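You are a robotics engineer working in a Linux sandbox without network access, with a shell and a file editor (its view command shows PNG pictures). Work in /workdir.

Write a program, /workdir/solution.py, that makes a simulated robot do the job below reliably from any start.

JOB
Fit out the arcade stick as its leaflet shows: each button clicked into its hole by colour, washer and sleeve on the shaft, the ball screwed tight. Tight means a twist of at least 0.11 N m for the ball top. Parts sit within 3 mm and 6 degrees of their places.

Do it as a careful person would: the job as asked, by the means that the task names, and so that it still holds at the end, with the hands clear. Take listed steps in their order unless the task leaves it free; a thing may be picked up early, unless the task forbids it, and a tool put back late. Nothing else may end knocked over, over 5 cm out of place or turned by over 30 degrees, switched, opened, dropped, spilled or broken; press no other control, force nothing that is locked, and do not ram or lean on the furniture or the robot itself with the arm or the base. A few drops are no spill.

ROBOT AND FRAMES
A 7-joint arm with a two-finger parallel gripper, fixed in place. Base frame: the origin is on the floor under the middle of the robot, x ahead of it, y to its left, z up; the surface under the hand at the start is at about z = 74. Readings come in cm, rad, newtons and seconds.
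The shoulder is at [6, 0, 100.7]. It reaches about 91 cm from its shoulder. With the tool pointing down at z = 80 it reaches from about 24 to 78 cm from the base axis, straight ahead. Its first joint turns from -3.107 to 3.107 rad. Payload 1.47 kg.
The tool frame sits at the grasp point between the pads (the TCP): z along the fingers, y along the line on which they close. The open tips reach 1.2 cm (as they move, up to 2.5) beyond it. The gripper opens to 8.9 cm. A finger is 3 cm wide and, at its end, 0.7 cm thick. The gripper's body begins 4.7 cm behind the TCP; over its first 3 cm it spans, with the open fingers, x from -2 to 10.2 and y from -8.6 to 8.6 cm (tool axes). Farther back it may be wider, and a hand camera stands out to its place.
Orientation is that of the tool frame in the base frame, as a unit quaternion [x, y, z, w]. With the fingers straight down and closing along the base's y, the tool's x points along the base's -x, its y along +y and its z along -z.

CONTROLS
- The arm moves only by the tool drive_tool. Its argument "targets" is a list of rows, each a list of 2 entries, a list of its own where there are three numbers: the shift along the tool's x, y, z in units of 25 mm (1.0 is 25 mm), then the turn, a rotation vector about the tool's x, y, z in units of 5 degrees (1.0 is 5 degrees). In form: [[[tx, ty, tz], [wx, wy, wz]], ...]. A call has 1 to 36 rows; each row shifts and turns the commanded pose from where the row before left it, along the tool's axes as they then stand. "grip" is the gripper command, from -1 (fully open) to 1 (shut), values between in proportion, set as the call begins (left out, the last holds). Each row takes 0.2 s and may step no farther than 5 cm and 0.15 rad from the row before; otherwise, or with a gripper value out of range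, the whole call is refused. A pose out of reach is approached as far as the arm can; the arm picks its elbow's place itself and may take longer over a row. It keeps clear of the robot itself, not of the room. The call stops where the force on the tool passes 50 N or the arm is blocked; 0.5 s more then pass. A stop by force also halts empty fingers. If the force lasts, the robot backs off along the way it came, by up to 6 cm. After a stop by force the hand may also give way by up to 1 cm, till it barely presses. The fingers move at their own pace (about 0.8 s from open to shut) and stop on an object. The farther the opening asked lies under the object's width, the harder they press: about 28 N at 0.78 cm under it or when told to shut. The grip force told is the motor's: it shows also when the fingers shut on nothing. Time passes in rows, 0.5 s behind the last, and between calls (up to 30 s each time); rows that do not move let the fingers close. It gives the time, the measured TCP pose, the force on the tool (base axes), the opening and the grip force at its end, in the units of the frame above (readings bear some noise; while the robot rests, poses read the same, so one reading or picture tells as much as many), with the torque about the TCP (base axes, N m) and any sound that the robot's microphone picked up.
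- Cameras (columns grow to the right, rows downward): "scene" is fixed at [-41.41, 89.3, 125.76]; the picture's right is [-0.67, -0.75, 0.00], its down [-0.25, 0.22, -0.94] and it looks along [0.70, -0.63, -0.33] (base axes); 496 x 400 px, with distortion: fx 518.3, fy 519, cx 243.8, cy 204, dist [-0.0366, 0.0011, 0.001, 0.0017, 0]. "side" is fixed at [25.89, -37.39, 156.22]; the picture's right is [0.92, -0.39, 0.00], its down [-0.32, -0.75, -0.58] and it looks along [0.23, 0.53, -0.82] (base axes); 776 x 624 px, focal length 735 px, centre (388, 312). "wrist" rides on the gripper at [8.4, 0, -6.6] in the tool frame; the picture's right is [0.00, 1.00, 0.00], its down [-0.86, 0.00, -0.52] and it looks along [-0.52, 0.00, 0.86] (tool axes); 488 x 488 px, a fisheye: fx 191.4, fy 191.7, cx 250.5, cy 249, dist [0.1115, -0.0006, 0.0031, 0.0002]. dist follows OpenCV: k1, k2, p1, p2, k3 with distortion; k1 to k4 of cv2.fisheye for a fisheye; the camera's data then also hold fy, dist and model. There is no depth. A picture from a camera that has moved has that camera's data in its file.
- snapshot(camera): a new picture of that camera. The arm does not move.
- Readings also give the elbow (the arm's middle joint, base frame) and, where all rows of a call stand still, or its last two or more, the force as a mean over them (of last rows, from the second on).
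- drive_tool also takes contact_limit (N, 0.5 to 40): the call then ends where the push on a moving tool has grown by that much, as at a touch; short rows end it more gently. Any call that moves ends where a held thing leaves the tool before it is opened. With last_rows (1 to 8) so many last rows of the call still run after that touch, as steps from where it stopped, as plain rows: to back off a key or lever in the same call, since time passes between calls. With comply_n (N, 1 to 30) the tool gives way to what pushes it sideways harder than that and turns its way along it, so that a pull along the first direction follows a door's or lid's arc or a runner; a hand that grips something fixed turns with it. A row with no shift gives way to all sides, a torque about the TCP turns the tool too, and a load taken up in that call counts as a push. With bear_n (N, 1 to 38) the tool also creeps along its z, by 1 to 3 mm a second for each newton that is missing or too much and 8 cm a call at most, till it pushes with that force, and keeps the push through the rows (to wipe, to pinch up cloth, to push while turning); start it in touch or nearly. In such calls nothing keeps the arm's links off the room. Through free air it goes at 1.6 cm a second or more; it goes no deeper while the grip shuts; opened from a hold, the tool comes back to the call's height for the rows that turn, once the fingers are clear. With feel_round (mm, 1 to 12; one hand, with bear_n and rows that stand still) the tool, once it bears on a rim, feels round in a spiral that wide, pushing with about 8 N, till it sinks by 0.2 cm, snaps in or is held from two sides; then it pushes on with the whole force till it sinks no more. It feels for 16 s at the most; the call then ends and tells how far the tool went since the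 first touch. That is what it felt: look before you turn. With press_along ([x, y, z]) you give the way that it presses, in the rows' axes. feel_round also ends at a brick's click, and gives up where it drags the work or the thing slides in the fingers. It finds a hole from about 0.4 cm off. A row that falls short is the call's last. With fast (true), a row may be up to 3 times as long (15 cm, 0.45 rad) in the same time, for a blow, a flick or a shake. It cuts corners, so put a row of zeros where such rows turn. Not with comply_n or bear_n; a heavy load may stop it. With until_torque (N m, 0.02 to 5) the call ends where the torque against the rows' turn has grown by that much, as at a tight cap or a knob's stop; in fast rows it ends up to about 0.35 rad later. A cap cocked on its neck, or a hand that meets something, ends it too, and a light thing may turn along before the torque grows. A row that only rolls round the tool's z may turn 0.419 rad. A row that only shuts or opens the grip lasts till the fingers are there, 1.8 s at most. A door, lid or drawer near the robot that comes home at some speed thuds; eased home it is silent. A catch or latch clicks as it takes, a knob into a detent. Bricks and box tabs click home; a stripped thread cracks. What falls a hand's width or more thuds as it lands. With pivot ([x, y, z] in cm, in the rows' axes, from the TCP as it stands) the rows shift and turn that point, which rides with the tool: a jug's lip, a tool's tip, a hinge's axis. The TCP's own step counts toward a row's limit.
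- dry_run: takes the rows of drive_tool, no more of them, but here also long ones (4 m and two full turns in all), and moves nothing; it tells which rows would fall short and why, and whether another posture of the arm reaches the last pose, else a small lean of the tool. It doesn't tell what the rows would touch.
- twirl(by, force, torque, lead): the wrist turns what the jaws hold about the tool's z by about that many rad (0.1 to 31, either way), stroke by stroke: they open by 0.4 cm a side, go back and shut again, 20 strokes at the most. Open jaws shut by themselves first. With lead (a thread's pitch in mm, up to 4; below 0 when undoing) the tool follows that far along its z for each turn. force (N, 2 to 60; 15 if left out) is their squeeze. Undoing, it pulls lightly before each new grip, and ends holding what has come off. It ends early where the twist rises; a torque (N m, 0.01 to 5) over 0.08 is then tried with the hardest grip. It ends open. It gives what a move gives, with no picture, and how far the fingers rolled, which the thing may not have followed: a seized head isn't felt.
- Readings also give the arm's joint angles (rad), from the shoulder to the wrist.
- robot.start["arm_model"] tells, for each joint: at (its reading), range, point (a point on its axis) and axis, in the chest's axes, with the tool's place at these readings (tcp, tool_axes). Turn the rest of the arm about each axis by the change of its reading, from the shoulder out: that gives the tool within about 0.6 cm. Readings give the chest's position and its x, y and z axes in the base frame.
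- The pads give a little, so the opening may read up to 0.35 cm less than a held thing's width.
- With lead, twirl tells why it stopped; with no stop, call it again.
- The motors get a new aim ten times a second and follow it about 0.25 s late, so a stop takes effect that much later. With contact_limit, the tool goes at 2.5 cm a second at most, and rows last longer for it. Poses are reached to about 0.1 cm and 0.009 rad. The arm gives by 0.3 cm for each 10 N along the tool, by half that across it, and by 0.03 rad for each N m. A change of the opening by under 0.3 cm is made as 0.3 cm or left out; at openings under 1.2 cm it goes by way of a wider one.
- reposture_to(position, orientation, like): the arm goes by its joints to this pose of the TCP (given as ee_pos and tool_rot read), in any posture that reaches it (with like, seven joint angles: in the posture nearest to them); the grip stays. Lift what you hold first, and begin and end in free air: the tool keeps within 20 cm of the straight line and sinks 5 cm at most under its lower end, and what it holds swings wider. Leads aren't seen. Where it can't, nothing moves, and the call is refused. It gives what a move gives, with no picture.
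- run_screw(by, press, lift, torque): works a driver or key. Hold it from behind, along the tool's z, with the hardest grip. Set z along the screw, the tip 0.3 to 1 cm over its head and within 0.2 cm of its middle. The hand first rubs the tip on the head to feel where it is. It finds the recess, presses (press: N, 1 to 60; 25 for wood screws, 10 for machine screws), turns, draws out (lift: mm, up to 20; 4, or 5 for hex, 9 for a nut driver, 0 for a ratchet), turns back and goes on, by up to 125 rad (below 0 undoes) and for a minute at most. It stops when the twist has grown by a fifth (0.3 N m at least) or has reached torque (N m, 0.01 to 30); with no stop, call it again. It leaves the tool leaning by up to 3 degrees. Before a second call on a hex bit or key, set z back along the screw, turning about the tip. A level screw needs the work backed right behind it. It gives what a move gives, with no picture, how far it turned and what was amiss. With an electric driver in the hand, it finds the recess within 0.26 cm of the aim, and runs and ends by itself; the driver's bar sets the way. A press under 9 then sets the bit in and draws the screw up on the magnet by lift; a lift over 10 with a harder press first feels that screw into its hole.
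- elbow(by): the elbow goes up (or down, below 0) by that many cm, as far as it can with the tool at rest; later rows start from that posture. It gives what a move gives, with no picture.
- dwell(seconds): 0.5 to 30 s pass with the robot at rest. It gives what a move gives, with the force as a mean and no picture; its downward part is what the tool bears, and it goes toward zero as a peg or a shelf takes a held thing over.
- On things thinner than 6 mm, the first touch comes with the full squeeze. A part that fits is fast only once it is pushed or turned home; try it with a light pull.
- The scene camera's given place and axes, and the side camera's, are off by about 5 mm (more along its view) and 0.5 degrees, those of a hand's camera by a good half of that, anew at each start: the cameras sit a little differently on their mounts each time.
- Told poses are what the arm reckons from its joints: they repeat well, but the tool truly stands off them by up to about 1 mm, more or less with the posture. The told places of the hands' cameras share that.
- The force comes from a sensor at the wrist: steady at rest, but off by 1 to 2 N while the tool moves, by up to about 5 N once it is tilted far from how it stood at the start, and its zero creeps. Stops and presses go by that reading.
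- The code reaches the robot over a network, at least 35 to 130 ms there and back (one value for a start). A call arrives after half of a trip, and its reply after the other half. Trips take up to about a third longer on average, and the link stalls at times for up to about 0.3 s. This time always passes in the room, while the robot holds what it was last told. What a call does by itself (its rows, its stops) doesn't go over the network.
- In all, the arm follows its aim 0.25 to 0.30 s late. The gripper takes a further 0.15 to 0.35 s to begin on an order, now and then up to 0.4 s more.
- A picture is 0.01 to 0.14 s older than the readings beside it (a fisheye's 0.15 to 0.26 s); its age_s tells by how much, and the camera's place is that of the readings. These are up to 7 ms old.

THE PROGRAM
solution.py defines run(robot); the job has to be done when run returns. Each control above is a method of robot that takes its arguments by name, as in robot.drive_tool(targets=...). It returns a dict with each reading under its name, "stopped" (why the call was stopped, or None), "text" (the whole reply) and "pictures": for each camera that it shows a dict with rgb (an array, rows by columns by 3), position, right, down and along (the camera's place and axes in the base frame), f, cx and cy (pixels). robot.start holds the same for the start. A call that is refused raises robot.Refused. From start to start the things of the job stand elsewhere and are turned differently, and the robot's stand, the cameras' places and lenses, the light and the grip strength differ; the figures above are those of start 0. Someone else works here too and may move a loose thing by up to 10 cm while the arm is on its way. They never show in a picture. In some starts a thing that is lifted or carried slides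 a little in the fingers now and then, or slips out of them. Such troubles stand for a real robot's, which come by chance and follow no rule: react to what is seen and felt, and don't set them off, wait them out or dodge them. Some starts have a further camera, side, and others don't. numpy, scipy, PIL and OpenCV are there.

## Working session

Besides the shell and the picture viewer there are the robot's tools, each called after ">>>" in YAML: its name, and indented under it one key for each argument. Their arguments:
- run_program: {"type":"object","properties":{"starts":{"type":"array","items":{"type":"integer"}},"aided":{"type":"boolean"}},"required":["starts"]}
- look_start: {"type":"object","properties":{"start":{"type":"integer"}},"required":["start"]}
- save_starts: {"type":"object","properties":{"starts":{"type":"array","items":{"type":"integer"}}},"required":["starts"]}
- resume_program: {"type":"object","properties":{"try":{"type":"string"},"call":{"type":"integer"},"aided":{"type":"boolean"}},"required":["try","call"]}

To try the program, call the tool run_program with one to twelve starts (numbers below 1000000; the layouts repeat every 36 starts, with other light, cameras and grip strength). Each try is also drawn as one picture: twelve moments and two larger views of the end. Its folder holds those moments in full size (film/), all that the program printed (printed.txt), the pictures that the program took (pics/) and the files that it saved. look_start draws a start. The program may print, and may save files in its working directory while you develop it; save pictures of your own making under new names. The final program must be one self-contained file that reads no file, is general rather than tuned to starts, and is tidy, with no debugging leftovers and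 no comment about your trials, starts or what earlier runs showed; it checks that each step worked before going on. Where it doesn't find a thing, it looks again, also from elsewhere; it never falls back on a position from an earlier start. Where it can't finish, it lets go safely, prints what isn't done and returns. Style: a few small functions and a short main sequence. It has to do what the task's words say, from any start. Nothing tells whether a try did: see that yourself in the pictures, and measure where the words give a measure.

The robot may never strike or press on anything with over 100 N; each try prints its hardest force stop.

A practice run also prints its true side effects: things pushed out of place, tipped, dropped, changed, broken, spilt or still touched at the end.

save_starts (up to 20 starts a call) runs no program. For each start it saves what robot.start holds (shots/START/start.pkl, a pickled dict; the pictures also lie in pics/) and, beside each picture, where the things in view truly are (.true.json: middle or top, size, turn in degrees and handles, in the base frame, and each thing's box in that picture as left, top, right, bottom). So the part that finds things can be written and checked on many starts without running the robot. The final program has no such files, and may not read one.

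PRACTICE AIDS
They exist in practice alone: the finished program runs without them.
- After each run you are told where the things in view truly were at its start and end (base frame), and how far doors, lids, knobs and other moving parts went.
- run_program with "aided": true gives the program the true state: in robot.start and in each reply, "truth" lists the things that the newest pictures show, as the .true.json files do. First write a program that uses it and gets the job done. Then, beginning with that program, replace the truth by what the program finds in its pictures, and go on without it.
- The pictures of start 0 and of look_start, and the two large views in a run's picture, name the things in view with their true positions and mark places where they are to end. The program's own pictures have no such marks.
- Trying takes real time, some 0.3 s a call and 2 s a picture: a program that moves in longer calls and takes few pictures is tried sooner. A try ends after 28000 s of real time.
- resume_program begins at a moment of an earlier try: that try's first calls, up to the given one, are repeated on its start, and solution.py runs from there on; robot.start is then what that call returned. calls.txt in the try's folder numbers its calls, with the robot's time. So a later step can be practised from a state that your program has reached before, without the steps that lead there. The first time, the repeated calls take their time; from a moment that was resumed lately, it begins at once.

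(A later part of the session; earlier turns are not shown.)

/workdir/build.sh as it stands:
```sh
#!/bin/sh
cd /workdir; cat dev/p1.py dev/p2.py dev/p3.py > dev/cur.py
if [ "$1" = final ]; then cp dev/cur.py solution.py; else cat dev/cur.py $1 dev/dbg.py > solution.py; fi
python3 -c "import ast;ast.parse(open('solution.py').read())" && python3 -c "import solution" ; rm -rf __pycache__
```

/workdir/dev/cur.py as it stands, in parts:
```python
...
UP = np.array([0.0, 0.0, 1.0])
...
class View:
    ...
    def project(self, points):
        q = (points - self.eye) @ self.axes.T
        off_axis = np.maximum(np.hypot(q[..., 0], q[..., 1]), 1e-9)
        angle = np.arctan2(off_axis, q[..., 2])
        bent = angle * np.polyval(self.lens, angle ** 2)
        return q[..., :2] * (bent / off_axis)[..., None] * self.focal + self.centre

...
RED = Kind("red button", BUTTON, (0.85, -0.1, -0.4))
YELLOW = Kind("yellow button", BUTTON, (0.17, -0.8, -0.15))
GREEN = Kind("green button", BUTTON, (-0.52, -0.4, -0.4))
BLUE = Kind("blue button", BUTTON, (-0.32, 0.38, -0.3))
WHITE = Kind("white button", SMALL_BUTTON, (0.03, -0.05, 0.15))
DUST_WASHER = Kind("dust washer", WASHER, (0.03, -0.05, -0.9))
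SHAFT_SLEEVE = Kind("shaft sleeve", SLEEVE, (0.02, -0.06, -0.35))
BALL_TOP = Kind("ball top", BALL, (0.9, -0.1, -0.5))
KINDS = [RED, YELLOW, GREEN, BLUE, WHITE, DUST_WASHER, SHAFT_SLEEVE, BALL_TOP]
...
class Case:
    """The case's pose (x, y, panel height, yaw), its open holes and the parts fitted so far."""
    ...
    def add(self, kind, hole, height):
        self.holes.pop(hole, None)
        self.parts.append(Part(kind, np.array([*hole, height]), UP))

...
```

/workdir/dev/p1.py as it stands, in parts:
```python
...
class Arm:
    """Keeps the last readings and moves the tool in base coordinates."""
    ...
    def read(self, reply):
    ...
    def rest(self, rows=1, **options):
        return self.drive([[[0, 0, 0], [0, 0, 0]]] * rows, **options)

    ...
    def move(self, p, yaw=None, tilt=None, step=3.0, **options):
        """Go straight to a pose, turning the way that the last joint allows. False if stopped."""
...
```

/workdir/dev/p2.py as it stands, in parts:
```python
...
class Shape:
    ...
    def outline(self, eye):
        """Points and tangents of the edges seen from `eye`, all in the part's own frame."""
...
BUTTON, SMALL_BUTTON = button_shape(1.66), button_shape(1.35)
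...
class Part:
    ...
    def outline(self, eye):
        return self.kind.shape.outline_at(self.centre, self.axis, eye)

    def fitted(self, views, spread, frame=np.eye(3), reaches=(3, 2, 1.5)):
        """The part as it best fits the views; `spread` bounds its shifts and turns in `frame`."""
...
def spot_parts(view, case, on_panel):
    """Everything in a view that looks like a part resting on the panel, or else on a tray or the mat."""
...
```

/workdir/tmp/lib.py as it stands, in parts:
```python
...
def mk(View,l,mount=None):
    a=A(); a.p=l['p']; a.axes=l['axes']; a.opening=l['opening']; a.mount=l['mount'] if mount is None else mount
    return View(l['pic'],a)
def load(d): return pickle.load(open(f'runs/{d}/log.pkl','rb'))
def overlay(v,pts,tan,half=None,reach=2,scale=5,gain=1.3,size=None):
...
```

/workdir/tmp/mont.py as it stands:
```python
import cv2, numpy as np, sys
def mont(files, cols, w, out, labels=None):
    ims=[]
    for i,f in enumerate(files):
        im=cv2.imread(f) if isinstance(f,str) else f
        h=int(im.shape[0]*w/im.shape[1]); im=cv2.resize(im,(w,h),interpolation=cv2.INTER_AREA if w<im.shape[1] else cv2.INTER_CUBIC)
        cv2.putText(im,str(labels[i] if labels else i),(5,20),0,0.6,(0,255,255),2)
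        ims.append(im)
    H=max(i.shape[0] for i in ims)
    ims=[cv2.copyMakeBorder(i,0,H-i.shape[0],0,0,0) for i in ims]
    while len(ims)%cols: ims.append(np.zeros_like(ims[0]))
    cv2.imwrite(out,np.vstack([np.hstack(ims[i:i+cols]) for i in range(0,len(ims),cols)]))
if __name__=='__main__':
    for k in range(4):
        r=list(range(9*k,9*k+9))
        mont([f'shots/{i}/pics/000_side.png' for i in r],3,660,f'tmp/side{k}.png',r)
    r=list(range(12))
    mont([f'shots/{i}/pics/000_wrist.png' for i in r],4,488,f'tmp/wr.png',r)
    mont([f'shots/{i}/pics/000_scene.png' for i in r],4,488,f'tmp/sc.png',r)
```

```bash
cd /workdir && cat > tmp/dl.py <<'E'
from lib import *
import cur as M
from cur import *
NM={'red arcade button':RED,'yellow arcade button':YELLOW,'green arcade button':GREEN,'blue arcade button':BLUE,'small white button':WHITE,'dust washer':DUST_WASHER,'shaft sleeve':SHAFT_SLEEVE,'ball top':BALL_TOP}
KN={k.name:k for k in KINDS}
def V(l): return mk(View,l)
def C(l):
    c=Case(); c.pose=l['pose'].copy(); c.colour=l['colour']
    for n,p in l['fitted']: c.add(KN[n],tuple(p[:2]),p[2])
    return c
def crop(v,c,half,size=400,gain=1.2):
    px=v.project(np.array(c,float)); w=int(half*191/np.linalg.norm(c-v.eye)*1.1)
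    lo=np.clip((px-w).astype(int),0,487-2*w)
    im=v.rgb[lo[1]:lo[1]+2*w,lo[0]:lo[0]+2*w,::-1]
    return cv2.resize(np.clip(im*gain,0,255).astype(np.uint8),(size,size),interpolation=cv2.INTER_CUBIC)
def heldtruth(l):
    T=[t for t in l['truth'] if NM.get(t['name']) is KN[l['held'][0]]]
    if not T: return None
    c=l['p']+l['axes']@l['held'][1]; t=min(T,key=lambda t:np.linalg.norm(c-t['centre']))
    k=KN[l['held'][0]].shape; off=(k.top+k.bottom)/2
    return (np.array(t['centre'])-UP*off-l['p'])@l['axes'],t['tilt']
E
cat > tmp/t20.py <<'E'
from dl import *
for s in sys.argv[1:]:
  L=load(s)
  for i,l in enumerate(L):
    if l['held']:
        h=heldtruth(l); print(i,l['tag'][-1],l['held'][0][:6],l['held'][1].round(2),h and (h[0].round(2),h[1]),l['opening'],end=' | ' if l['tag'][-1]=='pick' else '\n')
E
python3 tmp/t20.py 008_start5; grep -E "insert |RAISED|feel|sank|twist" runs/008_start{4,5,20}/notes.txt | cut -c10-150 | grep -v "pick RAISED" | awk '{printf "%s\n",$0}' | sed 's/notes.txt: *//' | head -70
```

```text
14 look red bu [-0.06  0.    2.04] (array([-0.06, -0.01,  1.95]), 0) 3.33
15 look red bu [-0.06  0.07  2.04] (array([-0.12,  0.02,  1.96]), 0) 3.33
18 look yellow [-0.1   0.    2.04] (array([-0.24,  0.04,  1.95]), 0) 3.28
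19 look yellow [-0.1   0.09  2.04] (array([-0.35,  0.01,  1.99]), 0) 3.28
20 look yellow [-0.1   0.09  2.04] (array([-0.29,  0.01,  1.99]), 0) 3.28
23 look green  [0.03 0.   2.04] (array([-0.03, -0.02,  1.95]), 0) 3.28
24 look green  [0.03 0.07 2.04] (array([-0.15,  0.05,  1.95]), 0) 3.28
27 look blue b [0.08 0.   1.97] (array([0.03, 0.01, 1.88]), 0) 3.28
28 look blue b [0.08 0.05 1.97] (array([-0.06,  0.04,  1.91]), 0) 3.28
31 look blue b [0.03 0.   2.11] (array([-0.13, -0.06,  2.02]), 0) 3.28
32 look blue b [0.03 0.04 2.11] (array([-0.12,  0.06,  2.31]), 0) 3.28
35 look green  [-0.01  0.    2.05] (array([-0.1 , -0.03,  2.06]), 0) 3.33
36 look green  [-0.01  0.04  2.05] (array([-0.15,  0.05,  2.03]), 0) 3.33
47 look red bu [-0.04  0.    2.05] (array([ 0.02, -0.04,  1.96]), 0) 3.28
48 look red bu [-0.04  0.06  2.05] (array([-0.08, -0.01,  1.96]), 0) 3.28
51 look yellow [0.05 0.   1.98] (array([ 0.02, -0.04,  1.89]), 0) 3.28
52 look yellow [0.05 0.08 1.98] (array([-0.06,  0.01,  1.93]), 1) 3.28
55 look white  [-0.01  0.    2.05] (array([0.09, 0.06, 1.96]), 1) 2.69
56 look white  [-0.01  0.08  2.05] (array([ 0.1 , -0.  ,  1.97]), 1) 2.69
75 look dust w [0.02 0.   2.11] (array([-0.04,  0.  ,  2.06]), 0) 3.65
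76 look dust w [0.02 0.04 2.11] (array([0.03, 0.01, 2.01]), 0) 3.65
87 look shaft  [0.   0.   2.37] (array([-0.06, -0.02,  2.34]), 0) 1.36
88 look shaft  [0.   0.01 2.37] (array([-0.12, -0.03,  2.28]), 0) 1.36
89 look shaft  [0.   0.01 2.37] (array([-0.11,  0.03,  2.31]), 1) 1.36
92 look ball t [-0.04  0.    1.71] (array([-0.15, -0.01,  1.68]), 1) 3.39
93 look ball t [-0.04  0.04  1.71] (array([-0.15,  0.07,  1.69]), 1) 3.39
start4/83.3 #52 insert v15  [0.04, -0.01, -0.8] F [0.5, 0.7, 0.0]
start4/124.1 #80 insert v19  [0.07, 0.02, -0.82] F [0.9, -0.1, 0.1]
start4/164.7 #108 insert v23  [0.04, 0.04, -0.84] F [0.4, 0.2, 0.1]
start4/204.9 #136 insert v27  [0.1, 0.1, -0.66] F [2.9, 0.8, 1.0]
start4/258.9 #173     fit_button/insert/rest/drive [22.09, 48.92, 82.59] open 3.33 F [-0.5, -0.3, 1.3] None stopped in row 3: it 
start4/258.9 #173 insert v32  [0.1, 0.02, -1.32] F [-0.5, -0.3, 1.3]
start4/298.4 #201 insert v36  [0.07, 0.04, -0.78] F [0.4, 0.5, -0.1]
start4/338.4 #229 insert v40  [-0.03, 0.04, -0.74] F [0.1, 0.6, 0.2]
start4/379.1 #257 insert v44  [-0.0, 0.02, -0.77] F [0.0, 0.5, 0.3]
start4/423.1 #285 insert v48  [-0.03, 0.02, -0.76] F [-0.1, 0.5, 0.1]
start5/83.6 #52 insert v15  [0.04, -0.03, -0.81] F [0.6, -0.7, 0.2]
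start5/142.3 #89     fit_button/insert/rest/drive [52.85, 10.22, 82.29] open 3.28 F [0.1, 0.2, 0.6] None stopped in row 3: it san
start5/142.3 #89 insert v20  [0.3, -0.04, -1.6] F [0.1, 0.2, 0.6]
start5/181.1 #117 insert v24  [0.04, -0.03, -0.75] F [-0.2, -0.6, 0.0]
start5/219.6 #145 insert v28  [-0.03, -0.01, -0.83] F [-0.8, 1.1, 0.3]
start5/265.4 #177 insert v32  [0.01, -0.08, -0.83] F [-2.5, -0.9, 1.3]
start5/305.6 #205 insert v36  [0.07, 0.05, -0.75] F [-0.5, -2.1, 0.9]
start5/392.3 #259 insert v48  [0.07, -0.01, -0.83] F [-0.4, -0.8, 0.2]
start5/431.2 #287 insert v52  [0.03, -0.01, -0.82] F [-1.2, -0.5, 0.1]
start5/473.5 #315 insert v56  [-0.04, 0.05, -0.76] F [-0.4, -0.2, 0.1]
start5/620.4 #394 insert v76  [-0.02, 0.0, -2.79] F [-0.5, 3.0, 1.3]
start5/630.8 #403 inspect RAISED that is not the shaft sleeve
start5/703.2 #444 insert v89  [-0.03, -0.02, -2.94] F [-0.2, -0.3, 0.2]
start5/735.3 #466 insert v93  [-0.02, -0.04, -0.34] F [-2.1, -0.9, 3.3]
start5/910.9 #469     run/run/install/fit_ball [49.79, 22.4, 86.12] open 5.04 F [0.3, -0.1, 0.1] None the twist at the wrist rose
start20/87.0 #52 insert v15  [0.03, -0.05, -0.83] F [0.3, -0.5, 0.0]
start20/128.3 #80 insert v19  [-0.0, 0.01, -0.62] F [-0.5, -0.4, -0.2]
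start20/178.8 #116 insert v24  [-0.01, -0.04, -0.78] F [-2.5, -0.9, 1.4]
start20/217.6 #144 insert v28  [-0.02, -0.1, -0.83] F [0.1, 0.4, 0.1]
start20/258.9 #172 insert v32  [0.05, -0.04, -0.74] F [0.4, 0.1, 0.1]
start20/308.1 #208 insert v37  [0.03, 0.02, -0.83] F [0.8, -2.8, 0.9]
start20/348.2 #236 insert v41  [0.08, 0.01, -0.82] F [0.1, -0.6, 0.2]
start20/415.7 #273     fit_button/insert/rest/drive [43.96, 6.84, 82.34] open 3.28 F [0.4, -0.8, 2.0] None stopped in row 3: it s
start20/415.7 #273 insert v46  [0.06, -0.22, -1.57] F [0.4, -0.8, 2.0]
start20/466.9 #309 insert v51  [-0.02, -0.01, -0.8] F [1.2, -0.6, -0.1]
start20/656.1 #414 insert v79  [-0.01, 0.01, -2.67] F [0.4, 0.4, 0.4]
start20/716.3 #445 inspect RAISED that is not the shaft sleeve
start20/748.9 #462 inspect RAISED the shaft sleeve is not where it was
start20/779.8 #476 inspect RAISED the shaft sleeve is out of reach
```

```bash
cd /workdir && cat > tmp/t21.py <<'E'
from dl import *
L=load('008_start5')
for i,l in enumerate(L[:24]):
    v=V(l); print(i,l['tag'][-3:-1],((v.told_eye-l['p'])@l['axes']).round(3),l['pic'].get('age_s'))
print(L[3]['pic'].keys())
ims=[]
for i in (12,16,21,25,29):
    v=V(L[i]); w=V(L[i+1]); c=C(L[i]); P=[p for p in spot_parts(v,c,False) if np.hypot(*(p.centre-v.eye)[:2])<1.5 and p.kind.shape is BUTTON]; p=max(P,key=promise)
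    f=p.fitted([v],[.3,.3]+[.001]*4,reaches=(2,1.5)); g=f.fitted([w],[.3,.3]+[.001]*4); print(f.centre,f.score,(g.centre-f.centre)@L[i]['axes'],g.score)
    ims+=[overlay(u,*f.outline(u.eye),size=300,gain=1.1) for u in (v,w)]
mont(ims[::2]+ims[1::2],5,300,'tmp/a.png')
E
python3 tmp/t21.py
```

```text
0 ['calibrate', 'find_case'] [ 8.64  0.04 -6.98] 0.179
1 ['calibrate', 'view_case'] [ 8.678  0.003 -6.991] 0.187
2 ['calibrate', 'view_case'] [ 8.655 -0.062 -7.014] 0.205
3 ['calibrate', 'view_case'] [ 8.623 -0.079 -6.998] 0.181
4 ['calibrate', 'view_case'] [ 8.575  0.001 -6.992] 0.18
5 ['calibrate', 'view_case'] [ 8.605  0.003 -6.993] 0.185
6 ['fetch', 'survey'] [ 8.594  0.104 -7.   ] 0.194
7 ['fetch', 'survey'] [ 8.648 -0.044 -6.959] 0.182
8 ['fetch', 'survey'] [ 8.613 -0.012 -6.944] 0.209
9 ['fetch', 'survey'] [ 8.609 -0.069 -6.999] 0.181
10 ['fetch', 'survey'] [ 8.569 -0.032 -6.993] 0.205
11 ['fetch', 'survey'] [ 8.604  0.01  -7.034] 0.19
12 ['inspect', 'look_down'] [ 8.609  0.015 -6.99 ] 0.184
13 ['pick', 'inspect'] [ 8.598  0.017 -7.005] 0.182
14 ['fetch', 'pick'] [ 8.602  0.027 -6.983] 0.186
15 ['insert', 'look_down'] [ 8.577 -0.005 -6.976] 0.201
16 ['inspect', 'look_down'] [ 8.657  0.064 -6.982] 0.186
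17 ['pick', 'inspect'] [ 8.599  0.031 -6.979] 0.19
18 ['fetch', 'pick'] [ 8.574  0.048 -7.012] 0.198
19 ['insert', 'look_down'] [ 8.503  0.036 -6.969] 0.199
20 ['insert', 'look_down'] [ 8.507 -0.019 -6.952] 0.206
21 ['inspect', 'look_down'] [ 8.661  0.022 -7.028] 0.182
22 ['pick', 'inspect'] [ 8.576  0.031 -7.032] 0.202
23 ['fetch', 'pick'] [ 8.597  0.007 -6.958] 0.199
dict_keys(['position', 'right', 'down', 'along', 'f', 'cx', 'cy', 'fy', 'dist', 'model', 'age_s', 'rgb'])
[ 48.872 -17.289  76.45 ] 1.0 [-0.157 -0.019  0.   ] 0.8
[ 55.138 -18.335  76.45 ] 1.0 [-0.253  0.006 -0.001] 0.8554216867469879
[ 49.869 -10.624  76.45 ] 1.0 [-0.246 -0.007  0.001] 0.8
[ 56.191 -11.545  76.45 ] 1.0 [-0.198  0.012  0.001] 0.7857142857142857
[ 36.132 -15.393  76.45 ] 1.0 [-0.163 -0.063  0.   ] 0.7619047619047619
```

View /workdir/tmp/a.png

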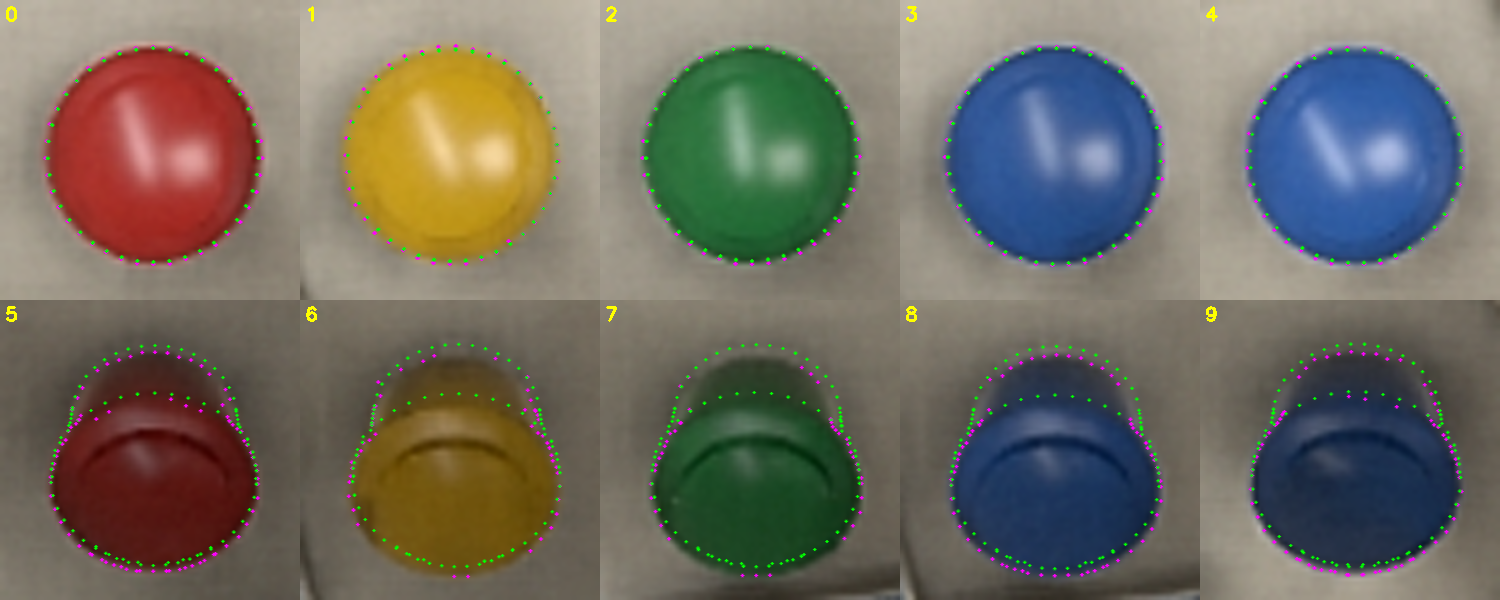

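```bash
cd /workdir && cat > dev/e5.py <<'E'

def run(robot):
    arm, case = Arm(robot), Case()
    np.set_printoptions(precision=3, suppress=True)
    base = np.array([45., 10, 100]); arm.move(base, 1.8, 0.0); arm.read(robot.dwell(seconds=2))
    out = []
    for d, step, kw in (((8, 0, 0), 3, {}), ((0, 10, 0), 3, {}), ((-8, 0, -3), 1, {}), ((0, 0, -3), .5, dict(contact_limit=8)), ((0, 0, -.8), .3, dict(contact_limit=8)), ((0, 0, -.4), .2, dict(contact_limit=8)), ((.1, 0, 0), .2, {}), ((0, .1, 0), .2, {}), ((0, -10, 7), 3, {})):
        goal = arm.p + d; t0 = arm.reply['time_s']; arm.move(goal, 1.8, 0.0, step=step, **kw); s = f'{d} {arm.reply["time_s"] - t0:.1f}s: {(arm.p - goal).round(2)}'
        for k in range(3):
            arm.read(robot.dwell(seconds=.5)); s += f' {(arm.p - goal).round(2)}'
        print(s, round(arm.yaw - 1.8, 4), round(arm.tilt, 4))
    for n in (1, 2, 3):
        goal = arm.p + [(-1) ** n * 9, 0, 0]; arm.move(goal, 1.8, 0.0); arm.rest(n); s = f'rest{n} {(arm.p - goal).round(2)}'; arm.read(robot.dwell(seconds=1)); print(s, (arm.p - goal).round(2))
    r = robot.snapshot(camera='wrist'); print({k: v for k, v in r.items() if k not in ('pictures', 'text')})
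E
./build.sh dev/e5.py
```

```text
(no output)
```

>>> run_program:
  starts: [5]

```text
start 5: the program ran to its end; ended at 62 s after 48 calls; force stops 0; side effects: none; picture: runs/009_start5/film.png
truly, at the start (base frame, cm): arcade stick case middle [50.3, 13.4, 78.7], turned -87.0 degrees; dust washer middle [49.2, 37.0, 75.3], turned -90.0 degrees; shaft sleeve middle [54.7, 44.6, 75.2], turned 29.0 degrees; red arcade button middle [48.9, -17.3, 75.8], turned -98.0 degrees; yellow arcade button middle [37.3, -8.7, 75.8], turned -98.0 degrees; green arcade button middle [42.6, -16.4, 75.8], turned -98.0 degrees; blue arcade button middle [56.3, -11.5, 75.8], turned -98.0 degrees; blue arcade button middle [36.3, -15.4, 75.8], turned -98.0 degrees; green arcade button middle [49.9, -10.6, 75.8], turned -98.0 degrees; red arcade button middle [43.6, -9.6, 75.8], turned -98.0 degrees; yellow arcade button middle [55.3, -18.2, 75.8], turned -98.0 degrees; small white button middle [36.4, 37.0, 75.8], turned -90.0 degrees; ball top middle [42.6, 37.0, 76.0], turned -90.0 degrees; button tray middle [46.3, -13.5, 74.5], turned -98.0 degrees; leaflet middle [79.3, 6.3, 87.3], turned -107.0 degrees; lever tray middle [46.0, 37.0, 74.6], turned -90.0 degrees
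truly, at the end (base frame, cm): arcade stick case middle [50.3, 13.4, 78.7], turned -87.0 degrees; dust washer middle [49.2, 37.0, 75.3], turned -90.0 degrees; shaft sleeve middle [54.7, 44.6, 75.2], turned 29.0 degrees; red arcade button middle [48.9, -17.3, 75.8], turned -98.0 degrees; yellow arcade button middle [37.3, -8.7, 75.8], turned -98.0 degrees; green arcade button middle [42.6, -16.4, 75.8], turned -98.0 degrees; blue arcade button middle [56.3, -11.5, 75.8], turned -98.0 degrees; blue arcade button middle [36.3, -15.4, 75.8], turned -98.0 degrees; green arcade button middle [49.9, -10.6, 75.8], turned -98.0 degrees; red arcade button middle [43.6, -9.6, 75.8], turned -98.0 degrees; yellow arcade button middle [55.3, -18.2, 75.8], turned -98.0 degrees; small white button middle [36.4, 37.0, 75.8], turned -90.0 degrees; ball top middle [42.6, 37.0, 76.0], turned -90.0 degrees; button tray middle [46.3, -13.5, 74.5], turned -98.0 degrees; lever tray middle [46.0, 37.0, 74.6], turned -90.0 degrees
(8, 0, 0) 1.4s: [ 0.   -0.04 -0.02] [ 0.01 -0.09 -0.01] [ 0.01 -0.09 -0.01] [ 0.01 -0.09 -0.01] -0.001 -0.0025
(0, 10, 0) 1.4s: [ 0.07 -0.02  0.05] [ 0.03  0.07 -0.01] [ 0.03  0.07 -0.01] [ 0.03  0.07 -0.01] -0.001 0.0025
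(-8, 0, -3) 2.4s: [-0.01 -0.01  0.13] [-0.02  0.    0.12] [-0.02  0.    0.12] [-0.02  0.    0.12] -0.001 -0.0025
(0, 0, -3) 2.1s: [ 0.03 -0.06 -0.01] [ 0.02 -0.05 -0.01] [ 0.02 -0.05 -0.01] [ 0.02 -0.05 -0.01] -0.0026 0.0025
(0, 0, -0.8) 1.3s: [0.07 0.02 0.  ] [0.05 0.02 0.01] [0.05 0.02 0.01] [0.05 0.02 0.01] 0.0018 0.0003
(0, 0, -0.4) 1.2s: [-0.03  0.01 -0.06] [-0.02  0.01 -0.05] [-0.02  0.01 -0.05] [-0.02  0.01 -0.05] 0.0018 0.0003
(0.1, 0, 0) 1.0s: [-0.1  0.   0. ] [-0.1  0.   0. ] [-0.1  0.   0. ] [-0.1  0.   0. ] 0.0018 0.0003
(0, 0.1, 0) 0.8s: [ 0.06 -0.03 -0.01] [ 0.05 -0.02 -0.01] [ 0.05 -0.02 -0.01] [ 0.05 -0.02 -0.01] 0.0034 -0.0041
(0, -10, 7) 1.8s: [-0.06 -0.07  0.01] [-0.07 -0.05  0.03] [-0.07 -0.05  0.03] [-0.07 -0.05  0.03] -0.0066 0.0003
rest1 [ 0.07 -0.02  0.01] [ 0.07 -0.02  0.01]
rest2 [ 0.03  0.04 -0.02] [ 0.03  0.04 -0.02]
rest3 [0.03 0.   0.01] [0.03 0.   0.01]
{'stopped': None, 'taken': ''}
```

```bash
cd /workdir && tail -32 runs/008_start20/notes.txt | grep -v "  case" | cut -c1-200; grep -B5 "RAISED that is not" runs/008_start5/notes.txt | cut -c1-150 | head -6; cat > tmp/t22.py <<'E'
from dl import *
ims=[]
L=load('008_start20'); I=[i for i,l in enumerate(L) if i>78 and 'inspect' in l['tag']]; print(I)
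for i in I[:4]: ims.append(crop(V(L[i]),np.array([53.8,49.3,74.7]),5,400))
L=load('008_start4'); I=[i for i,l in enumerate(L) if 'survey' in l['tag']][-6:]
i=min(I,key=lambda i:np.hypot(*(V(L[i]).eye[:2]-[10.8,80.7]))); v=V(L[i]); print(v.eye); ims.append(crop(v,np.array([10.8,80.7,74.7]),5,400))
print([(p.centre,p.axis,p.score) for p in spot_parts(v,C(L[i]),False) if p.kind is SHAFT_SLEEVE])
mont(ims,5,380,'tmp/a.png')
E
python3 tmp/t22.py
```

```text
  635.2 #400 settled v77 dust washer[49.44, 42.73, 75.56][0.0, -0.0, 1.0]s0.75
  635.2 #400 settled v77 dust washer[49.44, 42.75, 75.29][0.0, -0.0, 1.0]s0.89
  635.2 #400 inspect v77 dust washer[49.44, 42.75, 75.29][0.0, -0.0, 1.0]s0.89 grasp rel2.10 t0
  641.6 #405 seen_in_hand v78 dust washer[0.04, -0.03, 1.88][-0.01, -0.0, -1.0]s0.88
  644.2 #407 pick v78  dust washer[0.04, -0.03, 2.06][-0.0, 0.0, -1.0]s0.89 3.72
  647.5 #410 seen_in_hand v79 dust washer[0.04, -0.04, 1.88][-0.03, 0.0, -1.0]s1.00
  656.1 #414 insert v79  [-0.01, 0.01, -2.67] F [0.4, 0.4, 0.4]
  674.5 #423 settled v81 white button[53.65, 49.56, 74.81][-0.0, -0.13, -0.99]s0.42
  674.5 #423 settled v81 shaft sleeve[53.87, 49.65, 74.71][-0.55, 0.83, -0.0]s0.69
  674.5 #423 inspect v81 shaft sleeve[53.87, 49.65, 74.71][-0.55, 0.83, -0.0]s0.69 grasp rel-1.78 t-0.5
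  677.9 #425     fetch/pick/move/drive [54.35, 49.04, 78.01] open 2.39 F [0.1, 0.6, 1.4] None stopped in row 3: the force on the tool changed by as much as was asked; the commanded pose now lies on th
  677.9 #425 pick RAISED something is in the way to the shaft sleeve
  693.7 #439 survey v87  30
  716.3 #445 settled v89 shaft sleeve[46.57, 8.39, 80.51][0.77, 0.64, -0.0]s0.42
  716.3 #445 inspect RAISED that is not the shaft sleeve
  716.3 #445 pick RAISED that is not the shaft sleeve
  731.0 #459 survey v95  30
  748.9 #462 inspect RAISED the shaft sleeve is not where it was
  748.9 #462 pick RAISED the shaft sleeve is not where it was
  765.7 #475 survey v102  26
  779.8 #476 inspect RAISED the shaft sleeve is out of reach
  779.8 #476 pick RAISED the shaft sleeve is out of reach
  792.4 #489 survey v108  28
  607.0 #387 pick v75  dust washer[0.02, 0.04, 2.11][-0.01, 0.0, -1.0]s0.89 3.65
  611.6 #390 seen_in_hand v76 dust washer[0.02, 0.03, 2.06][-0.01, 0.0, -1.0]s1.00
  611.6 #390   case v76 [ 0.028 -0.13   0.001  0.001] [0.81]
  620.4 #394 insert v76  [-0.02, 0.0, -2.79] F [-0.5, 3.0, 1.3]
  630.8 #403 settled v78 shaft sleeve[55.0, 44.95, 72.87][-0.0, 0.0, 1.0]s0.37
  630.8 #403 inspect RAISED that is not the shaft sleeve
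[80, 81, 88, 89, 96]
[ -1.68   71.334 100.594]
[(array([ 8.38 , 68.157, 75.6  ]), array([0., 0., 1.]), np.float64(0.7940787144741307)), (array([11.558, 72.261, 75.6  ]), array([0., 0., 1.]), np.float64(0.5389358911221814)), (array([-5.255, 50.021, 75.6  ]), array([0., 0., 1.]), np.float64(0.458522407845405)), (array([ 6.792, 66.701, 75.6  ]), array([0., 0., 1.]), np.float64(0.4452271743197205)), (array([10.571, 80.736, 74.7  ]), array([-0.309,  0.951,  0.   ]), np.float64(0.6159644498271526)), (array([ 8.558, 68.529, 75.1  ]), array([-0.588,  0.809,  0.   ]), np.float64(0.49029120638650364)), (array([16.413, 92.794, 75.1  ]), array([0.588, 0.809, 0.   ]), np.float64(0.4474293698748384)), (array([18.937, 95.318, 75.1  ]), array([0.588, 0.809, 0.   ]), np.float64(0.4373328790735495)), (array([ 6.595, 85.781, 75.1  ]), array([-0.588,  0.809,  0.   ]), np.float64(0.4366371529383488))]
```

View /workdir/tmp/a.png

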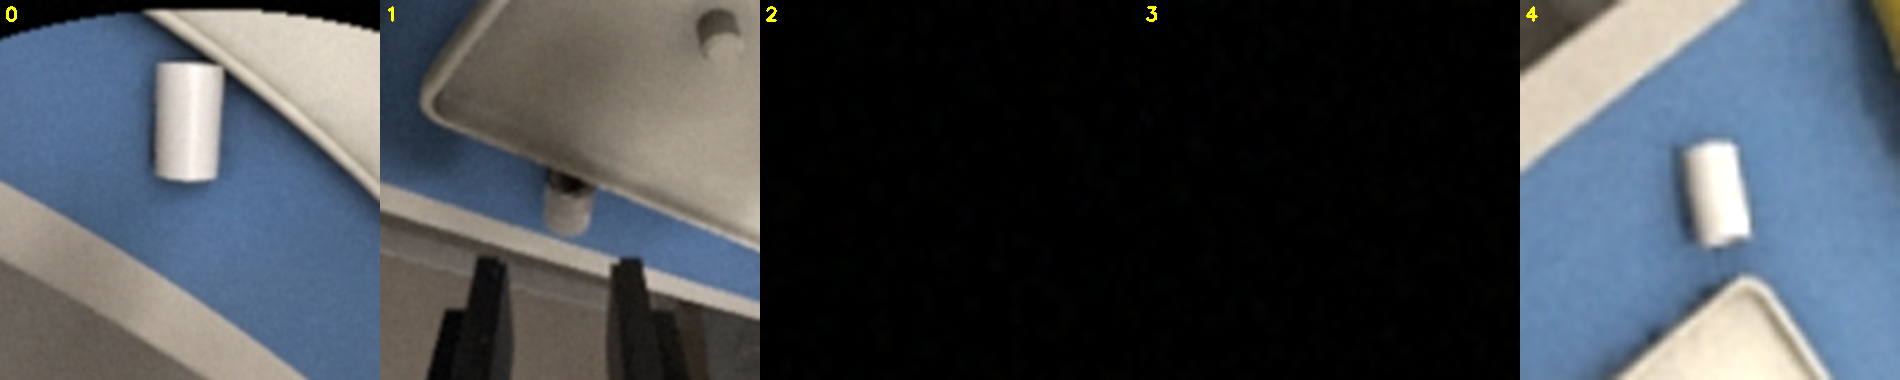

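```bash
cd /workdir && grep -B4 -A1 "RAISED the red" runs/008_start5/notes.txt | cut -c1-170; grep -n -B1 -A3 "^3[0-9]*\.\|^21[0-9]" runs/008_start5/calls.txt | sed -n 1,3p | cut -c1-200; cat > tmp/t23.py <<'E'
from dl import *
for s in sys.argv[1:]:
  L=load(s); last={}
  for i,l in enumerate(L):
    for t in l['truth']:
        if 'centre' not in t: continue
        k=t['name']; c=np.array(t['centre']); P=last.setdefault(k,[])
        if any(np.linalg.norm(c-p)<.25 for p in P): continue
        if P and (c[2]<78 or 'case' in k or 'leaf' in k) and len(P)>=(2 if 'arcade button' in k or 'batt' in k else 1) and not (l['held'] and NM.get(k) is KN[l['held'][0]]): print(s,i,l['tag'][-3:-1],k,c,t['tilt'],'was',[p.tolist() for p in P if p[2]<79][-2:])
        P.append(c)
E
python3 tmp/t23.py 008_start5 008_start4 008_start20 | grep -v "washer\|lever\|ball\|white"; python3 tmp/t20.py 008_start4 008_start20 | awk '{print}' | cut -c1-90 | awk 'NR%2==0' | head -22
```

```text
  324.3 #218 settled v38 red button[44.13, -10.06, 76.03][0.9, -0.42, 0.1]s0.42
  324.3 #218 settled v38 red button[43.0, -10.09, 76.03][-0.54, -0.84, 0.1]s0.41
  324.3 #218 settled v38 ball top[43.54, -9.58, 75.82][-0.0, -0.0, 1.0]s0.59
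  324.3 #218 inspect v38 red button[43.54, -9.58, 76.45][0.0, -0.0, 1.0]s0.64 grasp rel-1.65 t0
  331.4 #223 pick RAISED the red button was missed
  340.8 #231   case v41 [0.009 0.06  0.    0.002] [0.92]
209-209 311.3 s drive_tool
210:210 313.9 s drive_tool
211:211 314.9 s drive_tool
008_start5 38 ['pick', 'inspect'] red arcade button [ 39.5 -13.7  75.8] 0 was [[48.9, -17.3, 75.8], [43.6, -9.6, 75.8]]
008_start5 39 ['fetch', 'survey'] red arcade button [ 38.3 -14.9  75.8] 0 was [[43.6, -9.6, 75.8], [39.5, -13.7, 75.8]]
008_start20 96 ['inspect', 'look_down'] leaflet [80.4 10.8 87.3] 0 was []
008_start20 97 ['fetch', 'survey'] leaflet [81.5 11.2 87.3] 0 was []
15 look red bu [-0.03  0.04  2.04] (array([-0.09,  0.07,  2.02]), 0) 3.29
19 look yellow [-0.09  0.03  2.16] (array([-0.22,  0.08,  2.16]), 0) 3.33
23 look green  [0.05 0.04 2.04] (array([-0.05,  0.06,  1.96]), 1) 3.29
27 look blue b [0.07 0.02 2.03] (array([-0.12,  0.05,  2.05]), 0) 3.29
31 look blue b [-0.01  0.04  2.03] (array([-0.12,  0.03,  2.05]), 0) 3.33
35 look green  [0.   0.   2.08] (array([-0.09,  0.03,  2.02]), 0) 3.29
39 look red bu [-0.02  0.    2.07] (array([-0.05,  0.04,  2.01]), 0) 3.33
43 look yellow [-0.04  0.    2.03] (array([-0.15,  0.03,  1.97]), 0) 3.33
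47 look white  [0.   0.   2.06] (array([-0.02,  0.15,  2.  ]), 1) 2.74
14 look red bu [-0.09  0.    1.99] (array([-0.05,  0.06,  2.04]), 0) 3.32
18 look yellow [0.   0.   2.05] (array([0.01, 0.02, 2.1 ]), 0) 3.28
22 look green  [0.07 0.   2.01] (array([ 0.01, -0.01,  1.96]), 1) 3.28
24 look green  [0.07 0.11 2.06] (array([ 0.02, -0.02,  2.05]), 7) 3.28
28 look blue b [0.06 0.11 2.02] (array([-0.02,  0.01,  2.02]), 0) 3.32
32 look blue b [-0.03  0.04  2.04] (array([-0.04,  0.01,  2.06]), 0) 3.32
36 look green  [-0.02  0.06  2.  ] (array([-0.08,  0.01,  1.97]), 0) 3.32
40 look red bu [0.03 0.   1.95] (array([0.03, 0.06, 2.  ]), 0) 3.28
44 look yellow [-0.04  0.    2.02] (array([-0.15,  0.06,  1.97]), 0) 3.28
46 look yellow [-0.04  0.1   2.02] (array([-0.15,  0.05,  2.02]), 2) 3.28
50 look white  [-0.03  0.02  2.01] (array([0.31, 0.02, 1.96]), 0) 2.69
78 look dust w [0.04 0.   2.06] (array([-0.03, -0.02,  2.05]), 0) 3.72
```

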